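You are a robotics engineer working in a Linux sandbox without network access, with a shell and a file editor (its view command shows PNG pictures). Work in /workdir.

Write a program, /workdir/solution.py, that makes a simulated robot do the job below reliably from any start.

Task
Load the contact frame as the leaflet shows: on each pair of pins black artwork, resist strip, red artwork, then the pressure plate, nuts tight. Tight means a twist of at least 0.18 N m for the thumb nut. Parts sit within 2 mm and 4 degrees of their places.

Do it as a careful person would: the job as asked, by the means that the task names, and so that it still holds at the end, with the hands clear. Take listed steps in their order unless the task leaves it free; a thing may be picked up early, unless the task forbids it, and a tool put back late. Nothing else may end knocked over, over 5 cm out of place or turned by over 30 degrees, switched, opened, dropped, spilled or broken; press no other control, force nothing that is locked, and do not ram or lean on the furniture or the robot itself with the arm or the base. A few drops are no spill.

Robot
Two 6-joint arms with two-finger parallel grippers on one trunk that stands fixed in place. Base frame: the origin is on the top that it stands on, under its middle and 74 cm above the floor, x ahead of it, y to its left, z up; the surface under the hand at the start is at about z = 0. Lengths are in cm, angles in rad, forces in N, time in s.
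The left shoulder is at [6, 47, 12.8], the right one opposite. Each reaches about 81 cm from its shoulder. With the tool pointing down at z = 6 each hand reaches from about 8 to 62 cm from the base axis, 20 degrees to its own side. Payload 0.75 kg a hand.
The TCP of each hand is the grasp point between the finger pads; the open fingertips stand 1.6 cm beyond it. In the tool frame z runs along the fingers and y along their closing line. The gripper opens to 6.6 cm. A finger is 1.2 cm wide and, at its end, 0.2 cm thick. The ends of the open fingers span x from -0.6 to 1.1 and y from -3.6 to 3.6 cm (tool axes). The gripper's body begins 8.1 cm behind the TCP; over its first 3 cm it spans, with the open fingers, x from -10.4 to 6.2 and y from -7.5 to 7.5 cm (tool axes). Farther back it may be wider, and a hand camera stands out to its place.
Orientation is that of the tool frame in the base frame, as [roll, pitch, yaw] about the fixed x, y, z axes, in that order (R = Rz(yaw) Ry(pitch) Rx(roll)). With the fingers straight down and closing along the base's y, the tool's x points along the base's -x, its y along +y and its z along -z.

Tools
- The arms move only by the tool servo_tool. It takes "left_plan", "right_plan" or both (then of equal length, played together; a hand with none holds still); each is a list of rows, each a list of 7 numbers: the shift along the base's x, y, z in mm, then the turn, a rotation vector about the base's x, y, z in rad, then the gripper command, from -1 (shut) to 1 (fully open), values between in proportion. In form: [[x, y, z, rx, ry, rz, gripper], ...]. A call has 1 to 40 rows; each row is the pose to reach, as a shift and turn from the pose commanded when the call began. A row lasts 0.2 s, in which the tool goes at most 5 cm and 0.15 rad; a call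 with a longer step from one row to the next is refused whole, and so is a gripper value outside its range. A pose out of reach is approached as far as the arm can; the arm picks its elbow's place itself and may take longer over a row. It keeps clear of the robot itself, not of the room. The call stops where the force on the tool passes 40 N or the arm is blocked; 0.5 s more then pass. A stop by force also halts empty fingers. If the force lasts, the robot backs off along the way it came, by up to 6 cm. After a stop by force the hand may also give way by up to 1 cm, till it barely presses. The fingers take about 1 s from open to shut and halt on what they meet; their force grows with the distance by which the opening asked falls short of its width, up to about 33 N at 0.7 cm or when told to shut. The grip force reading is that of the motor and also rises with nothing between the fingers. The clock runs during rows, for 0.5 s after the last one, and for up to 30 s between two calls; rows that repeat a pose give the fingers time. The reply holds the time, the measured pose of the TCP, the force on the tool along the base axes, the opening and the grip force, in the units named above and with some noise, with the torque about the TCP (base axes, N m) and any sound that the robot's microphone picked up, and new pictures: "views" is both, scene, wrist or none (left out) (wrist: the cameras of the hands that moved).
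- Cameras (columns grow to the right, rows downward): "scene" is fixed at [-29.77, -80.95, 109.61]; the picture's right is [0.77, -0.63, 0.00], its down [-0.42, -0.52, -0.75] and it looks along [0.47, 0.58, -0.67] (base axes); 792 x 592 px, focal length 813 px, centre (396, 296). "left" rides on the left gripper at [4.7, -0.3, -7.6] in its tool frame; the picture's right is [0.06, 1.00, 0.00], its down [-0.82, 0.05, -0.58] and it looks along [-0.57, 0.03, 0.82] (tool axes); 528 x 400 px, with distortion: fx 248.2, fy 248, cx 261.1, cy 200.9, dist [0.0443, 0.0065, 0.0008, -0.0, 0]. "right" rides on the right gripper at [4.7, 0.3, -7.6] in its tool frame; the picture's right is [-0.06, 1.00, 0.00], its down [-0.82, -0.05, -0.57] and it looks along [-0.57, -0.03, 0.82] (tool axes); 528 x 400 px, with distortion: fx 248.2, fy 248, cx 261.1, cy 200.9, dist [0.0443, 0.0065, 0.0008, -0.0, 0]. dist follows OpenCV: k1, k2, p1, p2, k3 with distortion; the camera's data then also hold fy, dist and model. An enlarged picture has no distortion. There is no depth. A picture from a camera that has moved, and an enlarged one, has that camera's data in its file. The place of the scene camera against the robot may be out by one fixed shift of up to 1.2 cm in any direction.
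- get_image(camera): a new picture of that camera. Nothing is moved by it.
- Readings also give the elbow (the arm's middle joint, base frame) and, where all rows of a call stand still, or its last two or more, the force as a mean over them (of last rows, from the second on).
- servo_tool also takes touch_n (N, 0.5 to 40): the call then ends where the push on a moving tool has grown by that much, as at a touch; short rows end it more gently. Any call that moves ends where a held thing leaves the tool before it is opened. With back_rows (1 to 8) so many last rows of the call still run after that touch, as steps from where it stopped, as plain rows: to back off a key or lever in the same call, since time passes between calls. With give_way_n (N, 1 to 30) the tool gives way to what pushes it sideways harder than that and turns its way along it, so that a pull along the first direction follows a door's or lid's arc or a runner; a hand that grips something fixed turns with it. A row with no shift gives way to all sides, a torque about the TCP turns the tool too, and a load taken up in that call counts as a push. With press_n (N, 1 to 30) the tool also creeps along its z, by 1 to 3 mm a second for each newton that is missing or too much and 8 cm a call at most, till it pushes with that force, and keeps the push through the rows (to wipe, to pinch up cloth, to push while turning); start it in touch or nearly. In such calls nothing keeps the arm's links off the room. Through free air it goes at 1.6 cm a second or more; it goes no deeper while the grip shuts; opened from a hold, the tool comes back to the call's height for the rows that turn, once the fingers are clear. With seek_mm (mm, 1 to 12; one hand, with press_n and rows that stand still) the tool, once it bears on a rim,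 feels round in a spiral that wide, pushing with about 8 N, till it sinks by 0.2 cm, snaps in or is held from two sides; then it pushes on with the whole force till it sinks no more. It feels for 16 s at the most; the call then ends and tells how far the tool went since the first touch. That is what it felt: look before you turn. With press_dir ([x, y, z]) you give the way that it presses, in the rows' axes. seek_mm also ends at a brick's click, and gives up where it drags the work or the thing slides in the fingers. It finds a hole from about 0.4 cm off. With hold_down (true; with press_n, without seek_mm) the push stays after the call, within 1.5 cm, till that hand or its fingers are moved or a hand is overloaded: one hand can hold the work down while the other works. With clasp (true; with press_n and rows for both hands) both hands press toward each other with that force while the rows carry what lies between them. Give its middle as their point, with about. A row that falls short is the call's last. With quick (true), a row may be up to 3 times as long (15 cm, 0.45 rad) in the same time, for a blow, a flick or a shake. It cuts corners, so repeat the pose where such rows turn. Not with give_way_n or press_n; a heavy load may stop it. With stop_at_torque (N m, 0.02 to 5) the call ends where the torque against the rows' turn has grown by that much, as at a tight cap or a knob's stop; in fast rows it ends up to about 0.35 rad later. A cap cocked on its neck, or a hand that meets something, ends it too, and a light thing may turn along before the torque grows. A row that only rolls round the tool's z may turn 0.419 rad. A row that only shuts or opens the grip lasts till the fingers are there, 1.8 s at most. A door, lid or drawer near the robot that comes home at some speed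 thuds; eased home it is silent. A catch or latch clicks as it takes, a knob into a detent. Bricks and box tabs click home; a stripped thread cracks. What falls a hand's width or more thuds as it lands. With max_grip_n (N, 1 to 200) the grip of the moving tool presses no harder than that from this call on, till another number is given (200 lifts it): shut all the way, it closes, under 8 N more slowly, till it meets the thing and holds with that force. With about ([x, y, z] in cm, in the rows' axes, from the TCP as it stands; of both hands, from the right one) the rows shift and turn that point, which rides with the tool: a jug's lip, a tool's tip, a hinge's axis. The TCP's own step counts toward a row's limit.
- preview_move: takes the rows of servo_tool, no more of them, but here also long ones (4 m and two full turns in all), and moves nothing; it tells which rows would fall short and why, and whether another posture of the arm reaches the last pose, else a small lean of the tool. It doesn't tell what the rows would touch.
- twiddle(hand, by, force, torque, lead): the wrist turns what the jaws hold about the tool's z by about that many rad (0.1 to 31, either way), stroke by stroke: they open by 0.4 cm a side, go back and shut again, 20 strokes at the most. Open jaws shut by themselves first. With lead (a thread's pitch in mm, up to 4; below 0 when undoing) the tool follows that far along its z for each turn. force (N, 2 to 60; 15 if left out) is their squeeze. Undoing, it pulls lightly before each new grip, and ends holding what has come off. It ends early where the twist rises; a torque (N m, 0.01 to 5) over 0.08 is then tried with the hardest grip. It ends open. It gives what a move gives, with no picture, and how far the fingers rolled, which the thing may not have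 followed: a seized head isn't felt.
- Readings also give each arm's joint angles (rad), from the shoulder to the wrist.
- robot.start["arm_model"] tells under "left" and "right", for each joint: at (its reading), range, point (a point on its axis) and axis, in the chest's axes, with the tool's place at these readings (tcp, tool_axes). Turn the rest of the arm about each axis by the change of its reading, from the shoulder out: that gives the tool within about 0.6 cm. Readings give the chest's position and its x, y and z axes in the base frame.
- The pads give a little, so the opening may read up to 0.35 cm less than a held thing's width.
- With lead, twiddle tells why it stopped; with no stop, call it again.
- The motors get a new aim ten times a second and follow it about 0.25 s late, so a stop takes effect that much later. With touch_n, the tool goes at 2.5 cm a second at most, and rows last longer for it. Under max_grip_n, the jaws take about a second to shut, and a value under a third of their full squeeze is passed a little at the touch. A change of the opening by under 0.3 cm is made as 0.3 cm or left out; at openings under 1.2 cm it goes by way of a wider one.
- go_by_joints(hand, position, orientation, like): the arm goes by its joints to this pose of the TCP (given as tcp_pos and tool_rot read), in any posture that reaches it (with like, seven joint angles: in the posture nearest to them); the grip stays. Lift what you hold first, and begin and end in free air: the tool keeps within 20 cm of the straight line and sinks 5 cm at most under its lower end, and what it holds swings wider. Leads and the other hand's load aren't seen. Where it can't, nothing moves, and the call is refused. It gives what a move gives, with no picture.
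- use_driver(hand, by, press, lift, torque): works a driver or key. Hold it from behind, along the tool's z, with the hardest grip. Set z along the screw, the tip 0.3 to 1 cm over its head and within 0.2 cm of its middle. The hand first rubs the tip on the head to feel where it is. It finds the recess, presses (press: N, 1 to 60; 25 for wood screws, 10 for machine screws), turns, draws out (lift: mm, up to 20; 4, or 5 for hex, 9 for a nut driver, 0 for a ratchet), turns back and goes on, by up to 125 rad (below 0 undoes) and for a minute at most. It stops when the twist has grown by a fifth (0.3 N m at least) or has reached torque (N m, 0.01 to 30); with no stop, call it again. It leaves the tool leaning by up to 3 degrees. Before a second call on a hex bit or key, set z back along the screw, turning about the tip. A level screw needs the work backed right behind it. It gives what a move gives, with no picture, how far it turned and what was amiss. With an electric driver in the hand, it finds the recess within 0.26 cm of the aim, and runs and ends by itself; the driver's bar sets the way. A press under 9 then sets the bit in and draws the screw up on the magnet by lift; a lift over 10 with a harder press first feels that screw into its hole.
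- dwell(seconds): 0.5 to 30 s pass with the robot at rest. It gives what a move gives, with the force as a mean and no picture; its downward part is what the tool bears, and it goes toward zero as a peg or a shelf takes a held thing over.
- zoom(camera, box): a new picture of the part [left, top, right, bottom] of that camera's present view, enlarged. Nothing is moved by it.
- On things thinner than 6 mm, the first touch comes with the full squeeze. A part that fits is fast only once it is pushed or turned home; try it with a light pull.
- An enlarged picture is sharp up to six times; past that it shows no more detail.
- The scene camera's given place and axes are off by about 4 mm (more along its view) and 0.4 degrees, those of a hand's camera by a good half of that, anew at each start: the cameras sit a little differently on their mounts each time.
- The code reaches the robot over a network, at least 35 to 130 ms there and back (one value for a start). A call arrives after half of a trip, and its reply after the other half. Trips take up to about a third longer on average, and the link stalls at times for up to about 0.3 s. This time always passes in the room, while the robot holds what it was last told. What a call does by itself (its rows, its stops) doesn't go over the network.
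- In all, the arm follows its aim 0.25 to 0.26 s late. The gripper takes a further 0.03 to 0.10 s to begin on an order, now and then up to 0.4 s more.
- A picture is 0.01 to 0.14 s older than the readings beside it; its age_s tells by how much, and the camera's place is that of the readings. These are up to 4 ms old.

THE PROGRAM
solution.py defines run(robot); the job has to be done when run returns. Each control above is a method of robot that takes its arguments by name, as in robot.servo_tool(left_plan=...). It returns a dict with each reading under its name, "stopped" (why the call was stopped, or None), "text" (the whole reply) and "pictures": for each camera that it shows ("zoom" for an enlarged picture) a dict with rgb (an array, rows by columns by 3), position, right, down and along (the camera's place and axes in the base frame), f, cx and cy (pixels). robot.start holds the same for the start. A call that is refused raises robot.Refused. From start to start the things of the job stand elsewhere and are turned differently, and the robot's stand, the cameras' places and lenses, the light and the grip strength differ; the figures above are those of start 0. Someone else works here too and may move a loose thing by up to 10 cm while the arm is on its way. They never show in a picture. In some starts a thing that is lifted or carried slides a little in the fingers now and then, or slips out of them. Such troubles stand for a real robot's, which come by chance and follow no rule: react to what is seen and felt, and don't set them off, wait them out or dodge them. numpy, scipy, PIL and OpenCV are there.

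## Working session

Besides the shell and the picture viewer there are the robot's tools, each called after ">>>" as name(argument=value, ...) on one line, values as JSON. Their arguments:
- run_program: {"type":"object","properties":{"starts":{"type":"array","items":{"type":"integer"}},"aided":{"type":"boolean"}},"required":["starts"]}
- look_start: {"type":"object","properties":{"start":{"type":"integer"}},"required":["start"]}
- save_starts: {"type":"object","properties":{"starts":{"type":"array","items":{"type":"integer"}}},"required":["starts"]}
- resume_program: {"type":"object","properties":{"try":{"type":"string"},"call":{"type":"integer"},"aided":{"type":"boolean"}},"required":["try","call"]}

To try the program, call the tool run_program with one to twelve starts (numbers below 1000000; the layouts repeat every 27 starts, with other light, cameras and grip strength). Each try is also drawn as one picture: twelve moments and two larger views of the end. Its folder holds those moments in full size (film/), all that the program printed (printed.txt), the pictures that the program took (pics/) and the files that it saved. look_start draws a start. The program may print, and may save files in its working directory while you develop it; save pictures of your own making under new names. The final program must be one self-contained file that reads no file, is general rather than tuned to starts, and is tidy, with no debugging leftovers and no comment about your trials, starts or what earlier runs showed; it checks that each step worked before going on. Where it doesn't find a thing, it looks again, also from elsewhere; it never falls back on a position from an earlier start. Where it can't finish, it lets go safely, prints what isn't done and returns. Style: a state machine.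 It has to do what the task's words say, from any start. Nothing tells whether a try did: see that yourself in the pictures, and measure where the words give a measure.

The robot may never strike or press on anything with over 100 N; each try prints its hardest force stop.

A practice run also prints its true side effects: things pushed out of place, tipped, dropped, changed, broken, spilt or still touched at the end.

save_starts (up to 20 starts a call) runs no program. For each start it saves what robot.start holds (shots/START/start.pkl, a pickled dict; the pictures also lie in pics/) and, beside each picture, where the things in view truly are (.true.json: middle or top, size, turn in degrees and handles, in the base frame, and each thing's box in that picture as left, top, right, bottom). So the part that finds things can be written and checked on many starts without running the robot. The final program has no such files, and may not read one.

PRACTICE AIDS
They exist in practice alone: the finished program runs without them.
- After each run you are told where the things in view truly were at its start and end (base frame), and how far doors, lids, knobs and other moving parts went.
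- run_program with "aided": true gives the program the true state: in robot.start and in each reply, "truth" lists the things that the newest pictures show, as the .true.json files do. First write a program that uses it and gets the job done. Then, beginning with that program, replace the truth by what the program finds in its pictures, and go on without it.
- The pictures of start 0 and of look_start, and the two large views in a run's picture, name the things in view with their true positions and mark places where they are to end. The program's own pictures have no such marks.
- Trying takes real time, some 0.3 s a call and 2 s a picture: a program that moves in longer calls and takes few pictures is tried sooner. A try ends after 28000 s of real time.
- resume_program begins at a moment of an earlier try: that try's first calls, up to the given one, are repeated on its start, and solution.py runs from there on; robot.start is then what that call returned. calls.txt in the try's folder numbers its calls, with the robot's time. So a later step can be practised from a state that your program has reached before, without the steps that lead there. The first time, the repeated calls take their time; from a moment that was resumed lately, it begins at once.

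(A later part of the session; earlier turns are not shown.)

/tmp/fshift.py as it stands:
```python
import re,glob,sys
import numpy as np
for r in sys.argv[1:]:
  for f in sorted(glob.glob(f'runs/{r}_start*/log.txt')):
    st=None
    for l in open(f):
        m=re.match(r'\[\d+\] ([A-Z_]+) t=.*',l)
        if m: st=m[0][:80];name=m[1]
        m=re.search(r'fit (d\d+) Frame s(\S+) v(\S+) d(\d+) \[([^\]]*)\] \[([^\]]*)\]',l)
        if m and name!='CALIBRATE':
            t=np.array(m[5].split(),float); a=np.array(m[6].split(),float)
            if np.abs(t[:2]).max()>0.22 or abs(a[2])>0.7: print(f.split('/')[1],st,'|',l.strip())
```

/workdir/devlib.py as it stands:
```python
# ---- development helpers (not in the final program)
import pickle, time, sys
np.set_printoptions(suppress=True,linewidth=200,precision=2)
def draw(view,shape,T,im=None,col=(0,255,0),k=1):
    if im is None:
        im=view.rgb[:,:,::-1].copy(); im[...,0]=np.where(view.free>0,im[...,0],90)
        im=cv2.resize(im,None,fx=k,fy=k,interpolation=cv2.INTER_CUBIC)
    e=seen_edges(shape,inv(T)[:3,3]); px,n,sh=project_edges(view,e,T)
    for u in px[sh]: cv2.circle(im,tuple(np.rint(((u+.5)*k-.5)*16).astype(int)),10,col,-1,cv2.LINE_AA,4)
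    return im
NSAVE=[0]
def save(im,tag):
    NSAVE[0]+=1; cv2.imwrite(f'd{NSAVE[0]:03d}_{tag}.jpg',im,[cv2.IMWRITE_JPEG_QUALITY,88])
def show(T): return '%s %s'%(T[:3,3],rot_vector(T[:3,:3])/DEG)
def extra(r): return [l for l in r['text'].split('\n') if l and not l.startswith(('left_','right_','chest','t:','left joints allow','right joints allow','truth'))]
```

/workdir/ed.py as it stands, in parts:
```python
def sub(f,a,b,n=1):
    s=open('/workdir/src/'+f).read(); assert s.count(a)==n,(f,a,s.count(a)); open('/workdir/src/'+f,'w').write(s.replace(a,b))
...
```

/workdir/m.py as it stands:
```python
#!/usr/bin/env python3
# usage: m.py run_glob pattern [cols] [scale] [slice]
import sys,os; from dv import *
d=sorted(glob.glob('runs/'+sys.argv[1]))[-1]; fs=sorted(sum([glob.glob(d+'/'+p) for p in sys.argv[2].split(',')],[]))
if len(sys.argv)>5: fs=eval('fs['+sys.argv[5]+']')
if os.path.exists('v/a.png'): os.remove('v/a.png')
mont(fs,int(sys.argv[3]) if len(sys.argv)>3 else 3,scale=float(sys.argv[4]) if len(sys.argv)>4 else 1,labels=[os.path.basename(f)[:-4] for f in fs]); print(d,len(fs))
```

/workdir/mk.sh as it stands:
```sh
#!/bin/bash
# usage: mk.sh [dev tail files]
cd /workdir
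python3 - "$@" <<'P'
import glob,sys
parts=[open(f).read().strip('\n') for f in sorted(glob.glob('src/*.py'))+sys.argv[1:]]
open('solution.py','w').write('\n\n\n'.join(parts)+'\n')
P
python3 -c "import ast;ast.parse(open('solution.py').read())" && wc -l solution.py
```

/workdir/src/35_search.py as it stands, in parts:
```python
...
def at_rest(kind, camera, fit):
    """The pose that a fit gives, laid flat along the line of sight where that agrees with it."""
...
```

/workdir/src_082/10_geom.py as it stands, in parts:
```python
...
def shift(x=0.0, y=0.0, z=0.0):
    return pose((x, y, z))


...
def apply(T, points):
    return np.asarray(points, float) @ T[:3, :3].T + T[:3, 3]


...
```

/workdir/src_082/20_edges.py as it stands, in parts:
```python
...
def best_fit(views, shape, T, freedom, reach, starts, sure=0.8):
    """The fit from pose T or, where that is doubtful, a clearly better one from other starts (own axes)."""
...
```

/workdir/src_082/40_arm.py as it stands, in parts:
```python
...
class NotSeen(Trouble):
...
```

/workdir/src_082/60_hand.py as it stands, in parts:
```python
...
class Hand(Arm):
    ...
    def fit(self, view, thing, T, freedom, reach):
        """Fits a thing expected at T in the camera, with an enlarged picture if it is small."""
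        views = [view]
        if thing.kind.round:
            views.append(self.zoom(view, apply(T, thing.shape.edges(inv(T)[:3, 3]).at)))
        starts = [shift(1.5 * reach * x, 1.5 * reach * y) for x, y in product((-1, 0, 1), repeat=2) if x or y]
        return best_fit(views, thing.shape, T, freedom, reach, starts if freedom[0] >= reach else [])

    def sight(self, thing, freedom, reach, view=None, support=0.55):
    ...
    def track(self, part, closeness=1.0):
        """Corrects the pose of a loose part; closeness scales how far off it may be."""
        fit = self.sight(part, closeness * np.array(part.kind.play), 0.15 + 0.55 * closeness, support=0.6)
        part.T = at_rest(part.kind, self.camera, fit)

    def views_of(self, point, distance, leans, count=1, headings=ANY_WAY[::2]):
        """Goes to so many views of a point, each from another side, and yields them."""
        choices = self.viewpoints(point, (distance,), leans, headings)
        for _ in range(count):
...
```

```bash
cd /workdir && grep -v "preview" runs/088_start163/log.txt | grep -B28 -A22 "TROUBLE" | cut -c1-190; python3 /tmp/fshift.py 088 2>&1 | tail -20
```

```text
[256]    fit d042 Pin s0.79 v1.00 d15 [-0.03 -0.01  0.04] [ 0.15 -0.13 -0.  ]
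[256] FIND_PART t=282 left ('black artwork', (0, -5.0, 2.4)) 
[256] PICK t=282 left ('black artwork', (0, -5.0, 2.4)) black artwork(37.7,-3.6,1.40|81)
[257]    first_allowed left n15 k0 cost1.0 tips[37.4 -5.6  1. ] head81 lean30
[261]    fit d043 Strip s0.91 v1.00 d18 [-0.01 -0.02 -0.13] [ 0.42 -0.26  0.52]
[264]    fit d044 Strip s0.93 v1.00 d11 [-0.01  0.   -0.04] [-0.14 -0.26  0.  ]
[264]    settle miss 0.10 0.20
[265]    settle miss 0.05 0.18
[266]    set_fingers (0, 15.0) -> 4.95 tips[37.39 -5.67  0.82]
[271]    fit d045 Strip s0.92 v0.90 d10 [ 0.07 -0.   -0.02] [-0.47 -0.3   0.12]
[271] PLACE t=297 left ('black artwork', (0, -5.0, 2.4)) 
[272]    first_allowed left n2 k0 cost1.2 tips[28.4 15.2  2.6] head0 lean30
[276]    fit d046 Strip s0.90 v0.90 d10 [-0.01 -0.   -0.  ] [ 0.33 -0.18 -0.03]
[276]    fit d047 Frame s0.93 v0.20 d21 [-0.01  0.   -0.01] [ 0.   -0.    0.04]
[279]    fit d048 Strip s0.94 v0.90 d10 [ 0.01  0.   -0.01] [-0.3   0.16  0.04]
[279]    fit d049 Frame s0.93 v0.19 d16 [ 0.03 -0.01  0.04] [-0.02  0.05  0.04]
[282]    settle miss 0.06 0.04
[283]    dip 0.73 mark[[-5.6, -4.92, 4.2], [5.6, -4.94, 4.11]]
[285]    fit d050 Strip s0.99 v0.90 d10 [ 0.   -0.    0.01] [ 0.16 -0.01  0.  ]
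[288]    set_fingers (6.2, None) -> 6.21 tips[28.45 15.21  2.57]
[289] CHECK t=313 left ('black artwork', (0, -5.0, 2.4)) 
[291]    fit d051 Strip s0.90 v1.00 d13 [ 0.01  0.03 -0.16] [-0.4  -0.5  -0.06]
[291] FIND_PART t=314 left ('black artwork', (0, 5.0, 2.4)) 
[291] PICK t=314 left ('black artwork', (0, 5.0, 2.4)) black artwork(32.7,42.4,0.00|90)
[292]    first_allowed left n7 k0 cost0.7 tips[32.7 40.4  0. ] head90 lean20
[296]    fit d052 Strip s0.65 v1.00 d19 [ 1.13  1.2  -1.22] [ -7.53 -11.66  -3.34]
[297] REPLY stopped in row 6 (left hand): the force on the tool passed its limit at 49 N (the readings are from after the stop); the commanded pose is now the measured one ['stops so far: 1,
[297] RECOVER t=323 left ('black artwork', (0, 5.0, 2.4)) black artwork(31.5,43.5,-1.22|88)
[297] TROUBLE the left hand stopped: stopped in row 6 (left hand): the force on the tool passed its limit at 49 N (the readings are from after the stop); the commanded pose is now the measur
[299] FIND_PART t=326 left ('black artwork', (0, 5.0, 2.4)) 
[300]    first_allowed left n42 k0 cost0.0 tips[31.5 43.1 21.9] head0 lean15
[305]    first_allowed left n24 k0 cost0.2 tips[31.  43.4 21.9] head-90 lean15
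[308]    things black artwork(30.5,14.2,1.40|0)
[309]    first_allowed left n12 k0 cost0.3 tips[31.9 43.6 21.9] head90 lean15
[313]    first_allowed left n30 k0 cost0.3 tips[47.1 44.1 22. ] head-90 lean15
[317]    first_allowed left n27 k0 cost0.3 tips[13.9 44.2 22. ] head90 lean15
[321]    first_allowed left n35 k0 cost0.2 tips[30.1 20.3 22. ] head-120 lean15
[325]    things black artwork(30.5,15.0,1.40|0)
[326]    things black artwork(31.3,16.4,1.40|1) black artwork(32.1,42.9,1.40|-89)
[327]    first_allowed left n18 k0 cost0.5 tips[47.4 20.6 22. ] head-180 lean15
[330]    things black artwork(29.9,15.0,1.40|-0)
[331]    first_allowed left n20 k0 cost0.1 tips[13.1 19.9 22. ] head-60 lean15
[335]    first_allowed left n7 k0 cost1.5 tips[30.9  1.9 21.2] head90 lean30
[338]    things black artwork(30.5,15.6,1.40|-0)
[339]    first_allowed left n3 k0 cost2.7 tips[40.1  8.1 16.9] head-60 lean-25
[342]    things black artwork(61.1,9.0,-0.62|-85)
[343]    first_allowed left n5 k0 cost1.4 tips[16.7  0.9 21.2] head60 lean30
[346]    things black artwork(31.0,15.7,1.40|0)
[347]    first_allowed left n30 k0 cost0.3 tips[47.1 44.1 22. ] head-90 lean15
[351]    things black artwork(31.3,16.4,1.40|2) black artwork(32.1,42.9,1.40|91)
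[352]    first_allowed left n16 k0 cost0.3 tips[47.9 44.2 22. ] head90 lean15
088_start160 [991] SCREW t=1184 left   | [995]    fit d162 Frame s0.80 v0.80 d25 [-0.16  0.12 -0.03] [ 0.   -0.02 -1.09]
```

```bash
cd /workdir && grep "things black" runs/088_start163/log.txt | head -5; python3 m.py '088_start163' 'd052*,d053*,d054*' 3 1;  grep -v "preview\|first_all" runs/088_start163/log.txt | awk -F'[][]' '$2>=352' | grep -A8 -m1 "PICK" | cut -c1-150
```

```text
[66]    things black artwork(37.7,-3.6,1.40|81)
[75]    things black artwork(37.7,-3.6,1.40|81)
[88]    things black artwork(32.7,42.4,0.00|90)
[308]    things black artwork(30.5,14.2,1.40|0)
[325]    things black artwork(30.5,15.0,1.40|0)
runs/088_start163 3
[371] PICK t=486 left ('black artwork', (0, 5.0, 2.4)) black artwork(32.0,42.6,1.40|91)
[375]    fit d053 Strip s0.80 v1.00 d18 [ 0.01 -0.02 -0.11] [-1.45 -0.69 -1.01]
[378]    fit d054 Strip s0.90 v1.00 d12 [ 0.01 -0.01 -0.1 ] [-0.29 -1.43  0.07]
[378]    settle miss 0.09 0.33
[379]    settle miss 0.03 0.02
[380]    set_fingers (0, 15.0) -> 4.95 tips[31.99 40.48  0.86]
[380]    RISE [-0.05 -0.04 -0.16] sides [ 1.19  0.96  1.1   0.53 -1.46 -0.04] fric [ 3.4 19.4  6.6  2.7  4.8  2.7]
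[385]    fit d055 Strip s0.91 v0.91 d10 [ 0.09 -0.01  0.09] [-0.49 -0.92 -0.14]
[385] PLACE t=502 left ('black artwork', (0, 5.0, 2.4)) 
```

View /workdir/v/a.png

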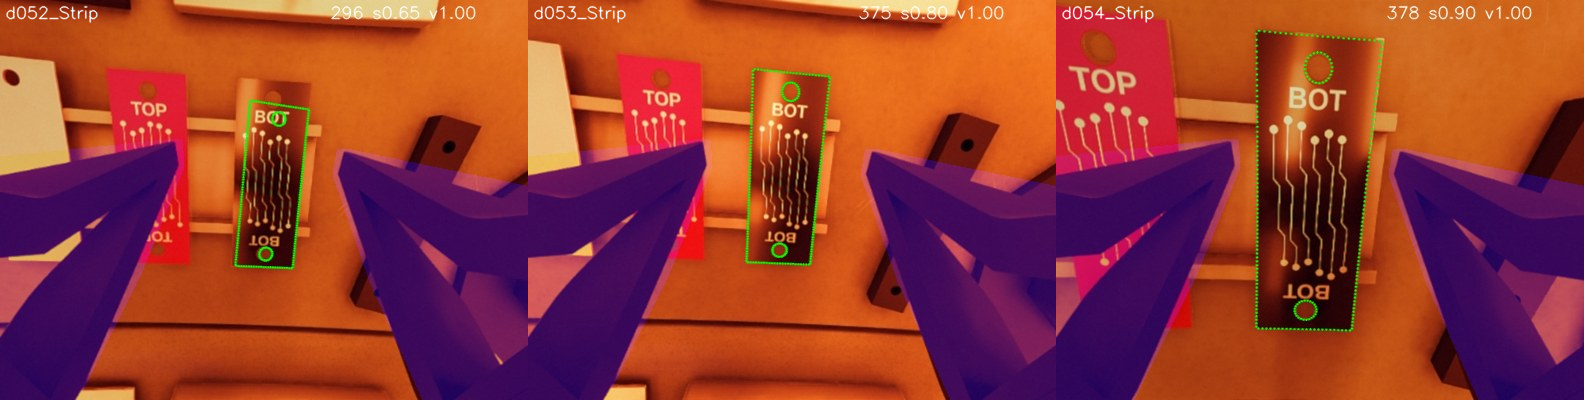

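```bash
cd /workdir && sed -n 155,290p src/20_edges.py
```

```text
def block(centre, half, z_range, round=False):
    low, high = z_range
    return Solid(shift(*centre, (low + high) / 2), (*half, (high - low) / 2), round)


def rod(centre, radius, z_range):
    return block(centre, (radius, radius), z_range, round=True)


def in_sight(eye, points, solids, margin):
    return ~np.any([np.zeros(len(points))] + [solid.hides(eye, points, margin) for solid in solids], 0)


def seen_edges(shape, eye):
    """The edges of a shape that it does not itself hide from eye (in its own axes)."""
    edges = shape.edges(eye)
    return edges.only(in_sight(eye, edges.at, shape.solids, -0.02))


def project_edges(view, edges, T):
    """Pixel and inward pixel normal of each edge point, and whether the picture shows it."""
    placed = edges.placed(T)
    pixels = view.pixels(placed.at)
    tangent = unit(view.pixels(placed.at + 0.01 * placed.along) - pixels)
    normal = np.c_[-tangent[:, 1], tangent[:, 0]]
    inward = view.pixels(placed.at + 0.01 * placed.inward) - pixels
    normal *= np.where((normal * inward).sum(1) < 0, -1, 1)[:, None]
    clear = in_sight(np.zeros(3), placed.at, view.blockers, 0.12)
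    return pixels, normal, clear & view.shows(pixels) & (placed.at[:, 2] > 1)


def edge_strength(view, pixels, normal, tone, offsets, blur):
    """The step in colour, of the expected kind, at each offset along each normal."""
    tangent = np.c_[-normal[:, 1], normal[:, 0]]
    spacing = offsets[1] - offsets[0]
    steps = np.r_[offsets - spacing / 2, offsets[-1] + spacing / 2]
    track = pixels[:, None] + normal[:, None] * steps[:, None]
    values = sum(view.sample(track + tangent[:, None] * k * blur, blur) for k in (-2, 0, 2)) / 3
    slope = np.diff(values, axis=1) / spacing * blur
    strength = np.where(tone.any(1)[:, None], np.maximum((slope * tone[:, None]).sum(2), 0),
                        np.linalg.norm(slope, axis=2))
    return strength * view.shows(track[:, 1:], 1)


def edge_candidates(view, pixels, normal, tone, reach):
    """Offsets and credibility of the three clearest edges along each normal."""
    blur = 0.8 if reach <= 5 else 1.3 if reach <= 14 else 2.2
    spacing = 1.0 if reach <= 14 else 2.0
    offsets = np.arange(-reach - spacing, reach + 1.5 * spacing, spacing)
    strength = edge_strength(view, pixels, normal, tone, offsets, blur)
    before, here, after = strength[:, :-2], strength[:, 1:-1], strength[:, 2:]
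    peak = np.where((here > before) & (here >= after), here, 0)
    fine = 0.5 * (before - after) / np.minimum(before - 2 * here + after, -1e-6)
    best = np.argsort(-peak, axis=1)[:, :3]
    where = np.take_along_axis(offsets[1:-1] + spacing * np.clip(fine, -0.5, 0.5), best, 1)
    peak = np.take_along_axis(peak, best, 1)
    credit = peak ** 2 / (peak ** 2 + 2.5 ** 2) * np.sqrt(peak / np.maximum(peak[:, :1], 1e-6))
    return where, credit


@dataclass
class Fit:
    T: np.ndarray           # the shape's pose in camera axes
    shown: float            # share of its edges that lie in the pictures
    support: float          # share of those that the pictures confirm
    covariance: np.ndarray  # of shift and turn, in the shape's own axes

    def confirms(self, shown, support=0.7):
        return self.shown > shown and self.support > support

    @property
    def spread(self):
        """How uncertain the shape's place is, across the line of sight."""
        across = np.cross(np.eye(3), unit(inv(self.T)[:3, 3]))
        return float(np.sqrt(np.trace(across @ self.covariance[:3, :3] @ across.T)))


def fit_shape(views, shape, T, freedom, reach):
    """Moves a shape, from pose T in camera axes, onto its edges in views from one camera place.

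    freedom gives the expected deviation along and about the shape's own axes,
    reach how far edges are sought at first (cm, at the shape).
    """
    anchor, prior = T, np.diag(1 / np.asarray(freedom, float) ** 2)
    for reach in np.geomspace(reach, 0.07, round(1.6 * np.log(reach / 0.07)) + 1):
        edges, found = seen_edges(shape, inv(T)[:3, 3]), []
        for view in views:
            pixels, normal, shown = project_edges(view, edges, T)
            if shown.sum() < 3:
                continue
            part = edges.only(shown)
            scale = view.f[0] / np.median(apply(T, part.at)[:, 2])
            width = max(2.0, np.ceil(reach * scale))
            offsets, credit = edge_candidates(view, pixels[shown], normal[shown], part.tone, width)
            base = (pixels[shown] * normal[shown]).sum(1)
            noise = 0.35 + 0.004 * scale
            found.append((view, part, normal[shown], base[:, None] + offsets, credit, width, noise))
        if not found:
            return Fit(T, 0.0, 0.0, np.linalg.inv(prior))
        for narrowing in (0.6, 0.45, 0.33, 0.25, 0.2):
            off = inv(anchor) @ T
            information = prior.copy()
            pull = -prior @ np.r_[off[:3, 3], rot_vector(off[:3, :3])]
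            support, count = 0.0, 0
            for view, part, normal, targets, credit, width, noise in found:
                points = apply(T, part.at)
                miss = targets - (view.pixels(points) * normal).sum(1)[:, None]
                sigma = max(width * narrowing, 1.6 * noise)
                share = credit * np.exp(-0.5 * (miss / sigma) ** 2)
                share /= share.sum(1, keepdims=True) + 0.15
                nf = normal * view.f / points[:, 2:]
                slope = np.c_[nf, -(nf * points[:, :2]).sum(1) / points[:, 2]] @ T[:3, :3]
                J = np.c_[slope, np.cross(part.at, slope)]
                weight = part.weight / max(sigma, 2.5 * noise) ** 2
                information += (J * (share.sum(1) * weight)[:, None]).T @ J
                pull += J.T @ ((share * miss).sum(1) * weight)
                support += (credit * (np.abs(miss) < 3 * noise)).max(1) @ part.weight
                count += part.weight.sum()
            step = np.linalg.solve(information, pull)
            T = T @ pose(step[:3], rot(step[3:]))
    return Fit(T, count / edges.weight.sum() / len(views), support / count, np.linalg.inv(information))


def best_fit(views, shape, T, freedom, reach, starts, sure=0.8):
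    """The fit from pose T or, where that is doubtful, a clearly better one from other starts (own axes)."""
    fit = fit_shape(views, shape, T, freedom, reach)
    if fit.support > sure:
        return fit
    others = [fit_shape(views, shape, T @ start, freedom, reach) for start in starts]
    better = [other for other in others
              if other.support > fit.support + 0.05 and other.support * other.shown > fit.support * fit.shown]
    return max(better, key=lambda other: other.support, default=fit)
```

```bash
cd /workdir && cat > /tmp/e.py <<'E'
from ed import *
sub('60_hand.py','''        starts = [shift(1.5 * reach * x, 1.5 * reach * y) for x, y in product((-1, 0, 1), repeat=2) if x or y]
        return best_fit(views, thing.shape, T, freedom, reach, starts if freedom[0] >= reach else [])
''','''        offsets = product(*[(-1.5 * reach, 0, 1.5 * reach) if play >= reach else (0,) for play in freedom[:3]])
        return best_fit(views, thing.shape, T, freedom, reach, [shift(*offset) for offset in offsets if any(offset)])
''')
sub('60_hand.py','''        part.T = at_rest(part.kind, self.camera, fit)
''','''        T = at_rest(part.kind, self.camera, fit)
        if apply(T, part.kind.marks)[:, 2].min() < -0.6:
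            raise NotSeen(part)
        part.T = T
''')
E
PYTHONPATH=. python3 /tmp/e.py; grep -h "fit d.*Strip\|fit d.*Plate\|fit d.*Nut\|PICK\|PLACE\|CHECK\|SCREW" runs/08[0-8]_*/log.txt | awk '/PICK/{k=0;p=1;next} /PLACE|CHECK|SCREW/{p=0;next} p{k++; if(k<=2){s=substr($5,2)+0; n[$4" "k]++; if(s<0.8) w[$4" "k]++; if(s<0.7) v[$4" "k]++}} END{for(x in n) print x,n[x],w[x]+0,v[x]+0}' | sort
```

```text
Nut 1 152 0 0
Nut 2 152 5 2
Plate 1 76 3 3
Plate 2 73 3 3
Strip 1 455 26 4
Strip 2 453 13 7
```

```bash
cd /workdir && for f in runs/08[0-8]_*/log.txt; do grep "fit d.*Strip\|fit d.*Plate\|fit d.*Nut\|PICK\|PLACE\|CHECK\|SCREW" $f | awk -v f=$f '/PICK/{k=0;p=1;what=$5$6;next} /PLACE|CHECK|SCREW/{p=0;next} p{k++; if(k<=2){s=substr($5,2)+0; if(s<0.78) print substr(f,6,12),k,what,$0}}'; done | sed 's/  */ /g' | cut -c1-130
```

```text
080_start101 1 ('blackartwork', [281] fit d052 Strip s0.77 v1.00 d18 [ 0.04 -0.08 -0.16] [0.83 0.6 0.11]
080_start107 2 ('thumbnut', [505] fit d107 Nut s0.76 v1.00 d12 [-0.02 -0. 0.06] [ 0.01 -0.03 -0. ]
080_start108 1 ('blackartwork', [275] fit d052 Strip s0.73 v1.00 d18 [ 0.05 -0.01 -0.13] [-0.05 1.47 -0.47]
080_start108 2 ('redartwork', [387] fit d080 Strip s0.57 v0.89 d18 [ 1.44 -0.87 0.13] [-4.4 10.26 -3.87]
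080_start109 1 ('blackartwork', [280] fit d052 Strip s0.59 v1.00 d20 [-0.96 -1.23 -1.11] [ 5.01 19.68 -5.49]
081_start115 2 ('pressureplate', [457] fit d098 Plate s0.08 v0.67 d15 [ 0.06 -0.03 0.01] [-0.03 -0.06 -0.5 ]
081_start116 1 ('blackartwork', [267] fit d052 Strip s0.77 v1.00 d18 [ 0.03 0.04 -0.17] [1.2 0.75 0.12]
082_start124 1 ('blackartwork', [274] fit d052 Strip s0.74 v1.00 d18 [ 0.25 -0.01 -0.06] [ 0.57 0.69 -0.08]
082_start125 1 ('pressureplate', [460] fit d097 Plate s0.38 v0.71 d19 [ 0.23 -0.07 -0.07] [ 0.47 0.59 -0.4 ]
082_start125 1 ('pressureplate', [469] fit d098 Plate s0.53 v0.70 d19 [ 0.39 -0.54 -0.18] [ 6.74 -1.51 0.49]
082_start126 2 ('redartwork', [423] fit d089 Strip s0.77 v1.00 d12 [-0.03 -0.01 -0.05] [ 0.14 0.43 -0.05]
082_start130 1 ('blackartwork', [280] fit d052 Strip s0.73 v1.00 d18 [-0.2 0.12 -0.16] [0.94 1.41 0.38]
082_start134 2 ('pressureplate', [455] fit d098 Plate s0.18 v0.66 d14 [-0.15 -0.03 0.01] [-0.04 0.23 -0.36]
082_start135 2 ('redartwork', [405] fit d080 Strip s0.51 v0.87 d18 [ 1.16 -0.66 0.49] [-5.37 11.25 -0.74]
082_start135 2 ('thumbnut', [569] fit d119 Nut s0.06 v1.00 d12 [-0.04 0.04 -0.1 ] [ 0. -0.02 0. ]
083_start136 1 ('blackartwork', [1244] fit d055 Strip s0.37 v1.00 d32 [-0.04 1.98 1.33] [ 5.05 -0.5 0.69]
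083_start136 2 ('blackartwork', [1248] fit d056 Strip s0.20 v1.00 d32 [-1.15 -0.59 0.08] [17. -5.15 4.88]
083_start136 1 ('blackartwork', [1455] fit d066 Strip s0.41 v1.00 d32 [-0.35 1.46 0.59] [-0.27 14.26 -8.22]
083_start136 2 ('blackartwork', [1459] fit d067 Strip s0.30 v1.00 d32 [-0.5 1.16 0.38] [11.71 0.3 -2.25]
083_start137 1 ('blackartwork', [349] fit d052 Strip s0.76 v1.00 d18 [-0.08 0.03 -0.11] [-1.35 -0.67 -0.09]
083_start138 2 ('redartwork', [372] fit d080 Strip s0.76 v1.00 d11 [-0. 0. -0.06] [-0.66 0.09 0.1 ]
083_start141 1 ('blackartwork', [306] fit d052 Strip s0.73 v1.00 d18 [ 0.47 -0.14 -0.14] [ 0.85 1.56 -0.68]
083_start141 2 ('redartwork', [437] fit d082 Strip s0.61 v0.80 d18 [-0.44 0.49 1.03] [2.39 0.32 1.24]
083_start144 2 ('redartwork', [474] fit d100 Strip s0.77 v1.00 d11 [ 0.02 0. -0.04] [ 0.29 -0.4 -0.06]
087_start149 1 ('blackartwork', [269] fit d052 Strip s0.71 v1.00 d18 [ 0.04 0.06 -0.13] [ 2.2 1.02 -0.15]
087_start151 1 ('blackartwork', [277] fit d052 Strip s0.75 v1.00 d18 [ 0.04 -0.01 -0.12] [-0.21 -1. 0.72]
087_start152 2 ('pressureplate', [448] fit d098 Plate s0.03 v0.65 d14 [0. 0.17 0.05] [-0.27 -0.07 -0.56]
087_start158 1 ('blackartwork', [275] fit d052 Strip s0.76 v1.00 d18 [-0.02 0.01 -0.19] [1.68 0.59 0.31]
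088_start162 1 ('blackartwork', [271] fit d052 Strip s0.70 v1.00 d18 [ 0.03 0.07 -0.2 ] [ 1.63 1.67 -0.41]
088_start162 2 ('redartwork', [389] fit d083 Strip s0.50 v0.89 d18 [ 0.6 -0.58 1.5 ] [-6.54 -1.06 -0.28]
088_start163 1 ('blackartwork', [296] fit d052 Strip s0.65 v1.00 d19 [ 1.13 1.2 -1.22] [ -7.53 -11.66 -3.34]
088_start164 2 ('thumbnut', [532] fit d118 Nut s0.06 v1.00 d12 [-0.03 0.03 -0.04] [-0.03 -0.01 -0. ]
088_start165 1 ('pressureplate', [458] fit d097 Plate s0.09 v0.69 d19 [-0.19 -0.03 0.49] [-1.02 -1.07 0.15]
088_start168 2 ('redartwork', [415] fit d080 Strip s0.59 v0.78 d18 [-0.17 0.48 1.2 ] [-2.63 0.87 0.65]
088_start169 1 ('blackartwork', [268] fit d052 Strip s0.75 v1.00 d18 [-0.06 0.17 -0.16] [-0.38 1.3 -0.07]
```

```bash
cd /workdir && ./mk.sh devlib.py trace.py && awk 'length>120' src/*.py
```

```text
2174 solution.py
```

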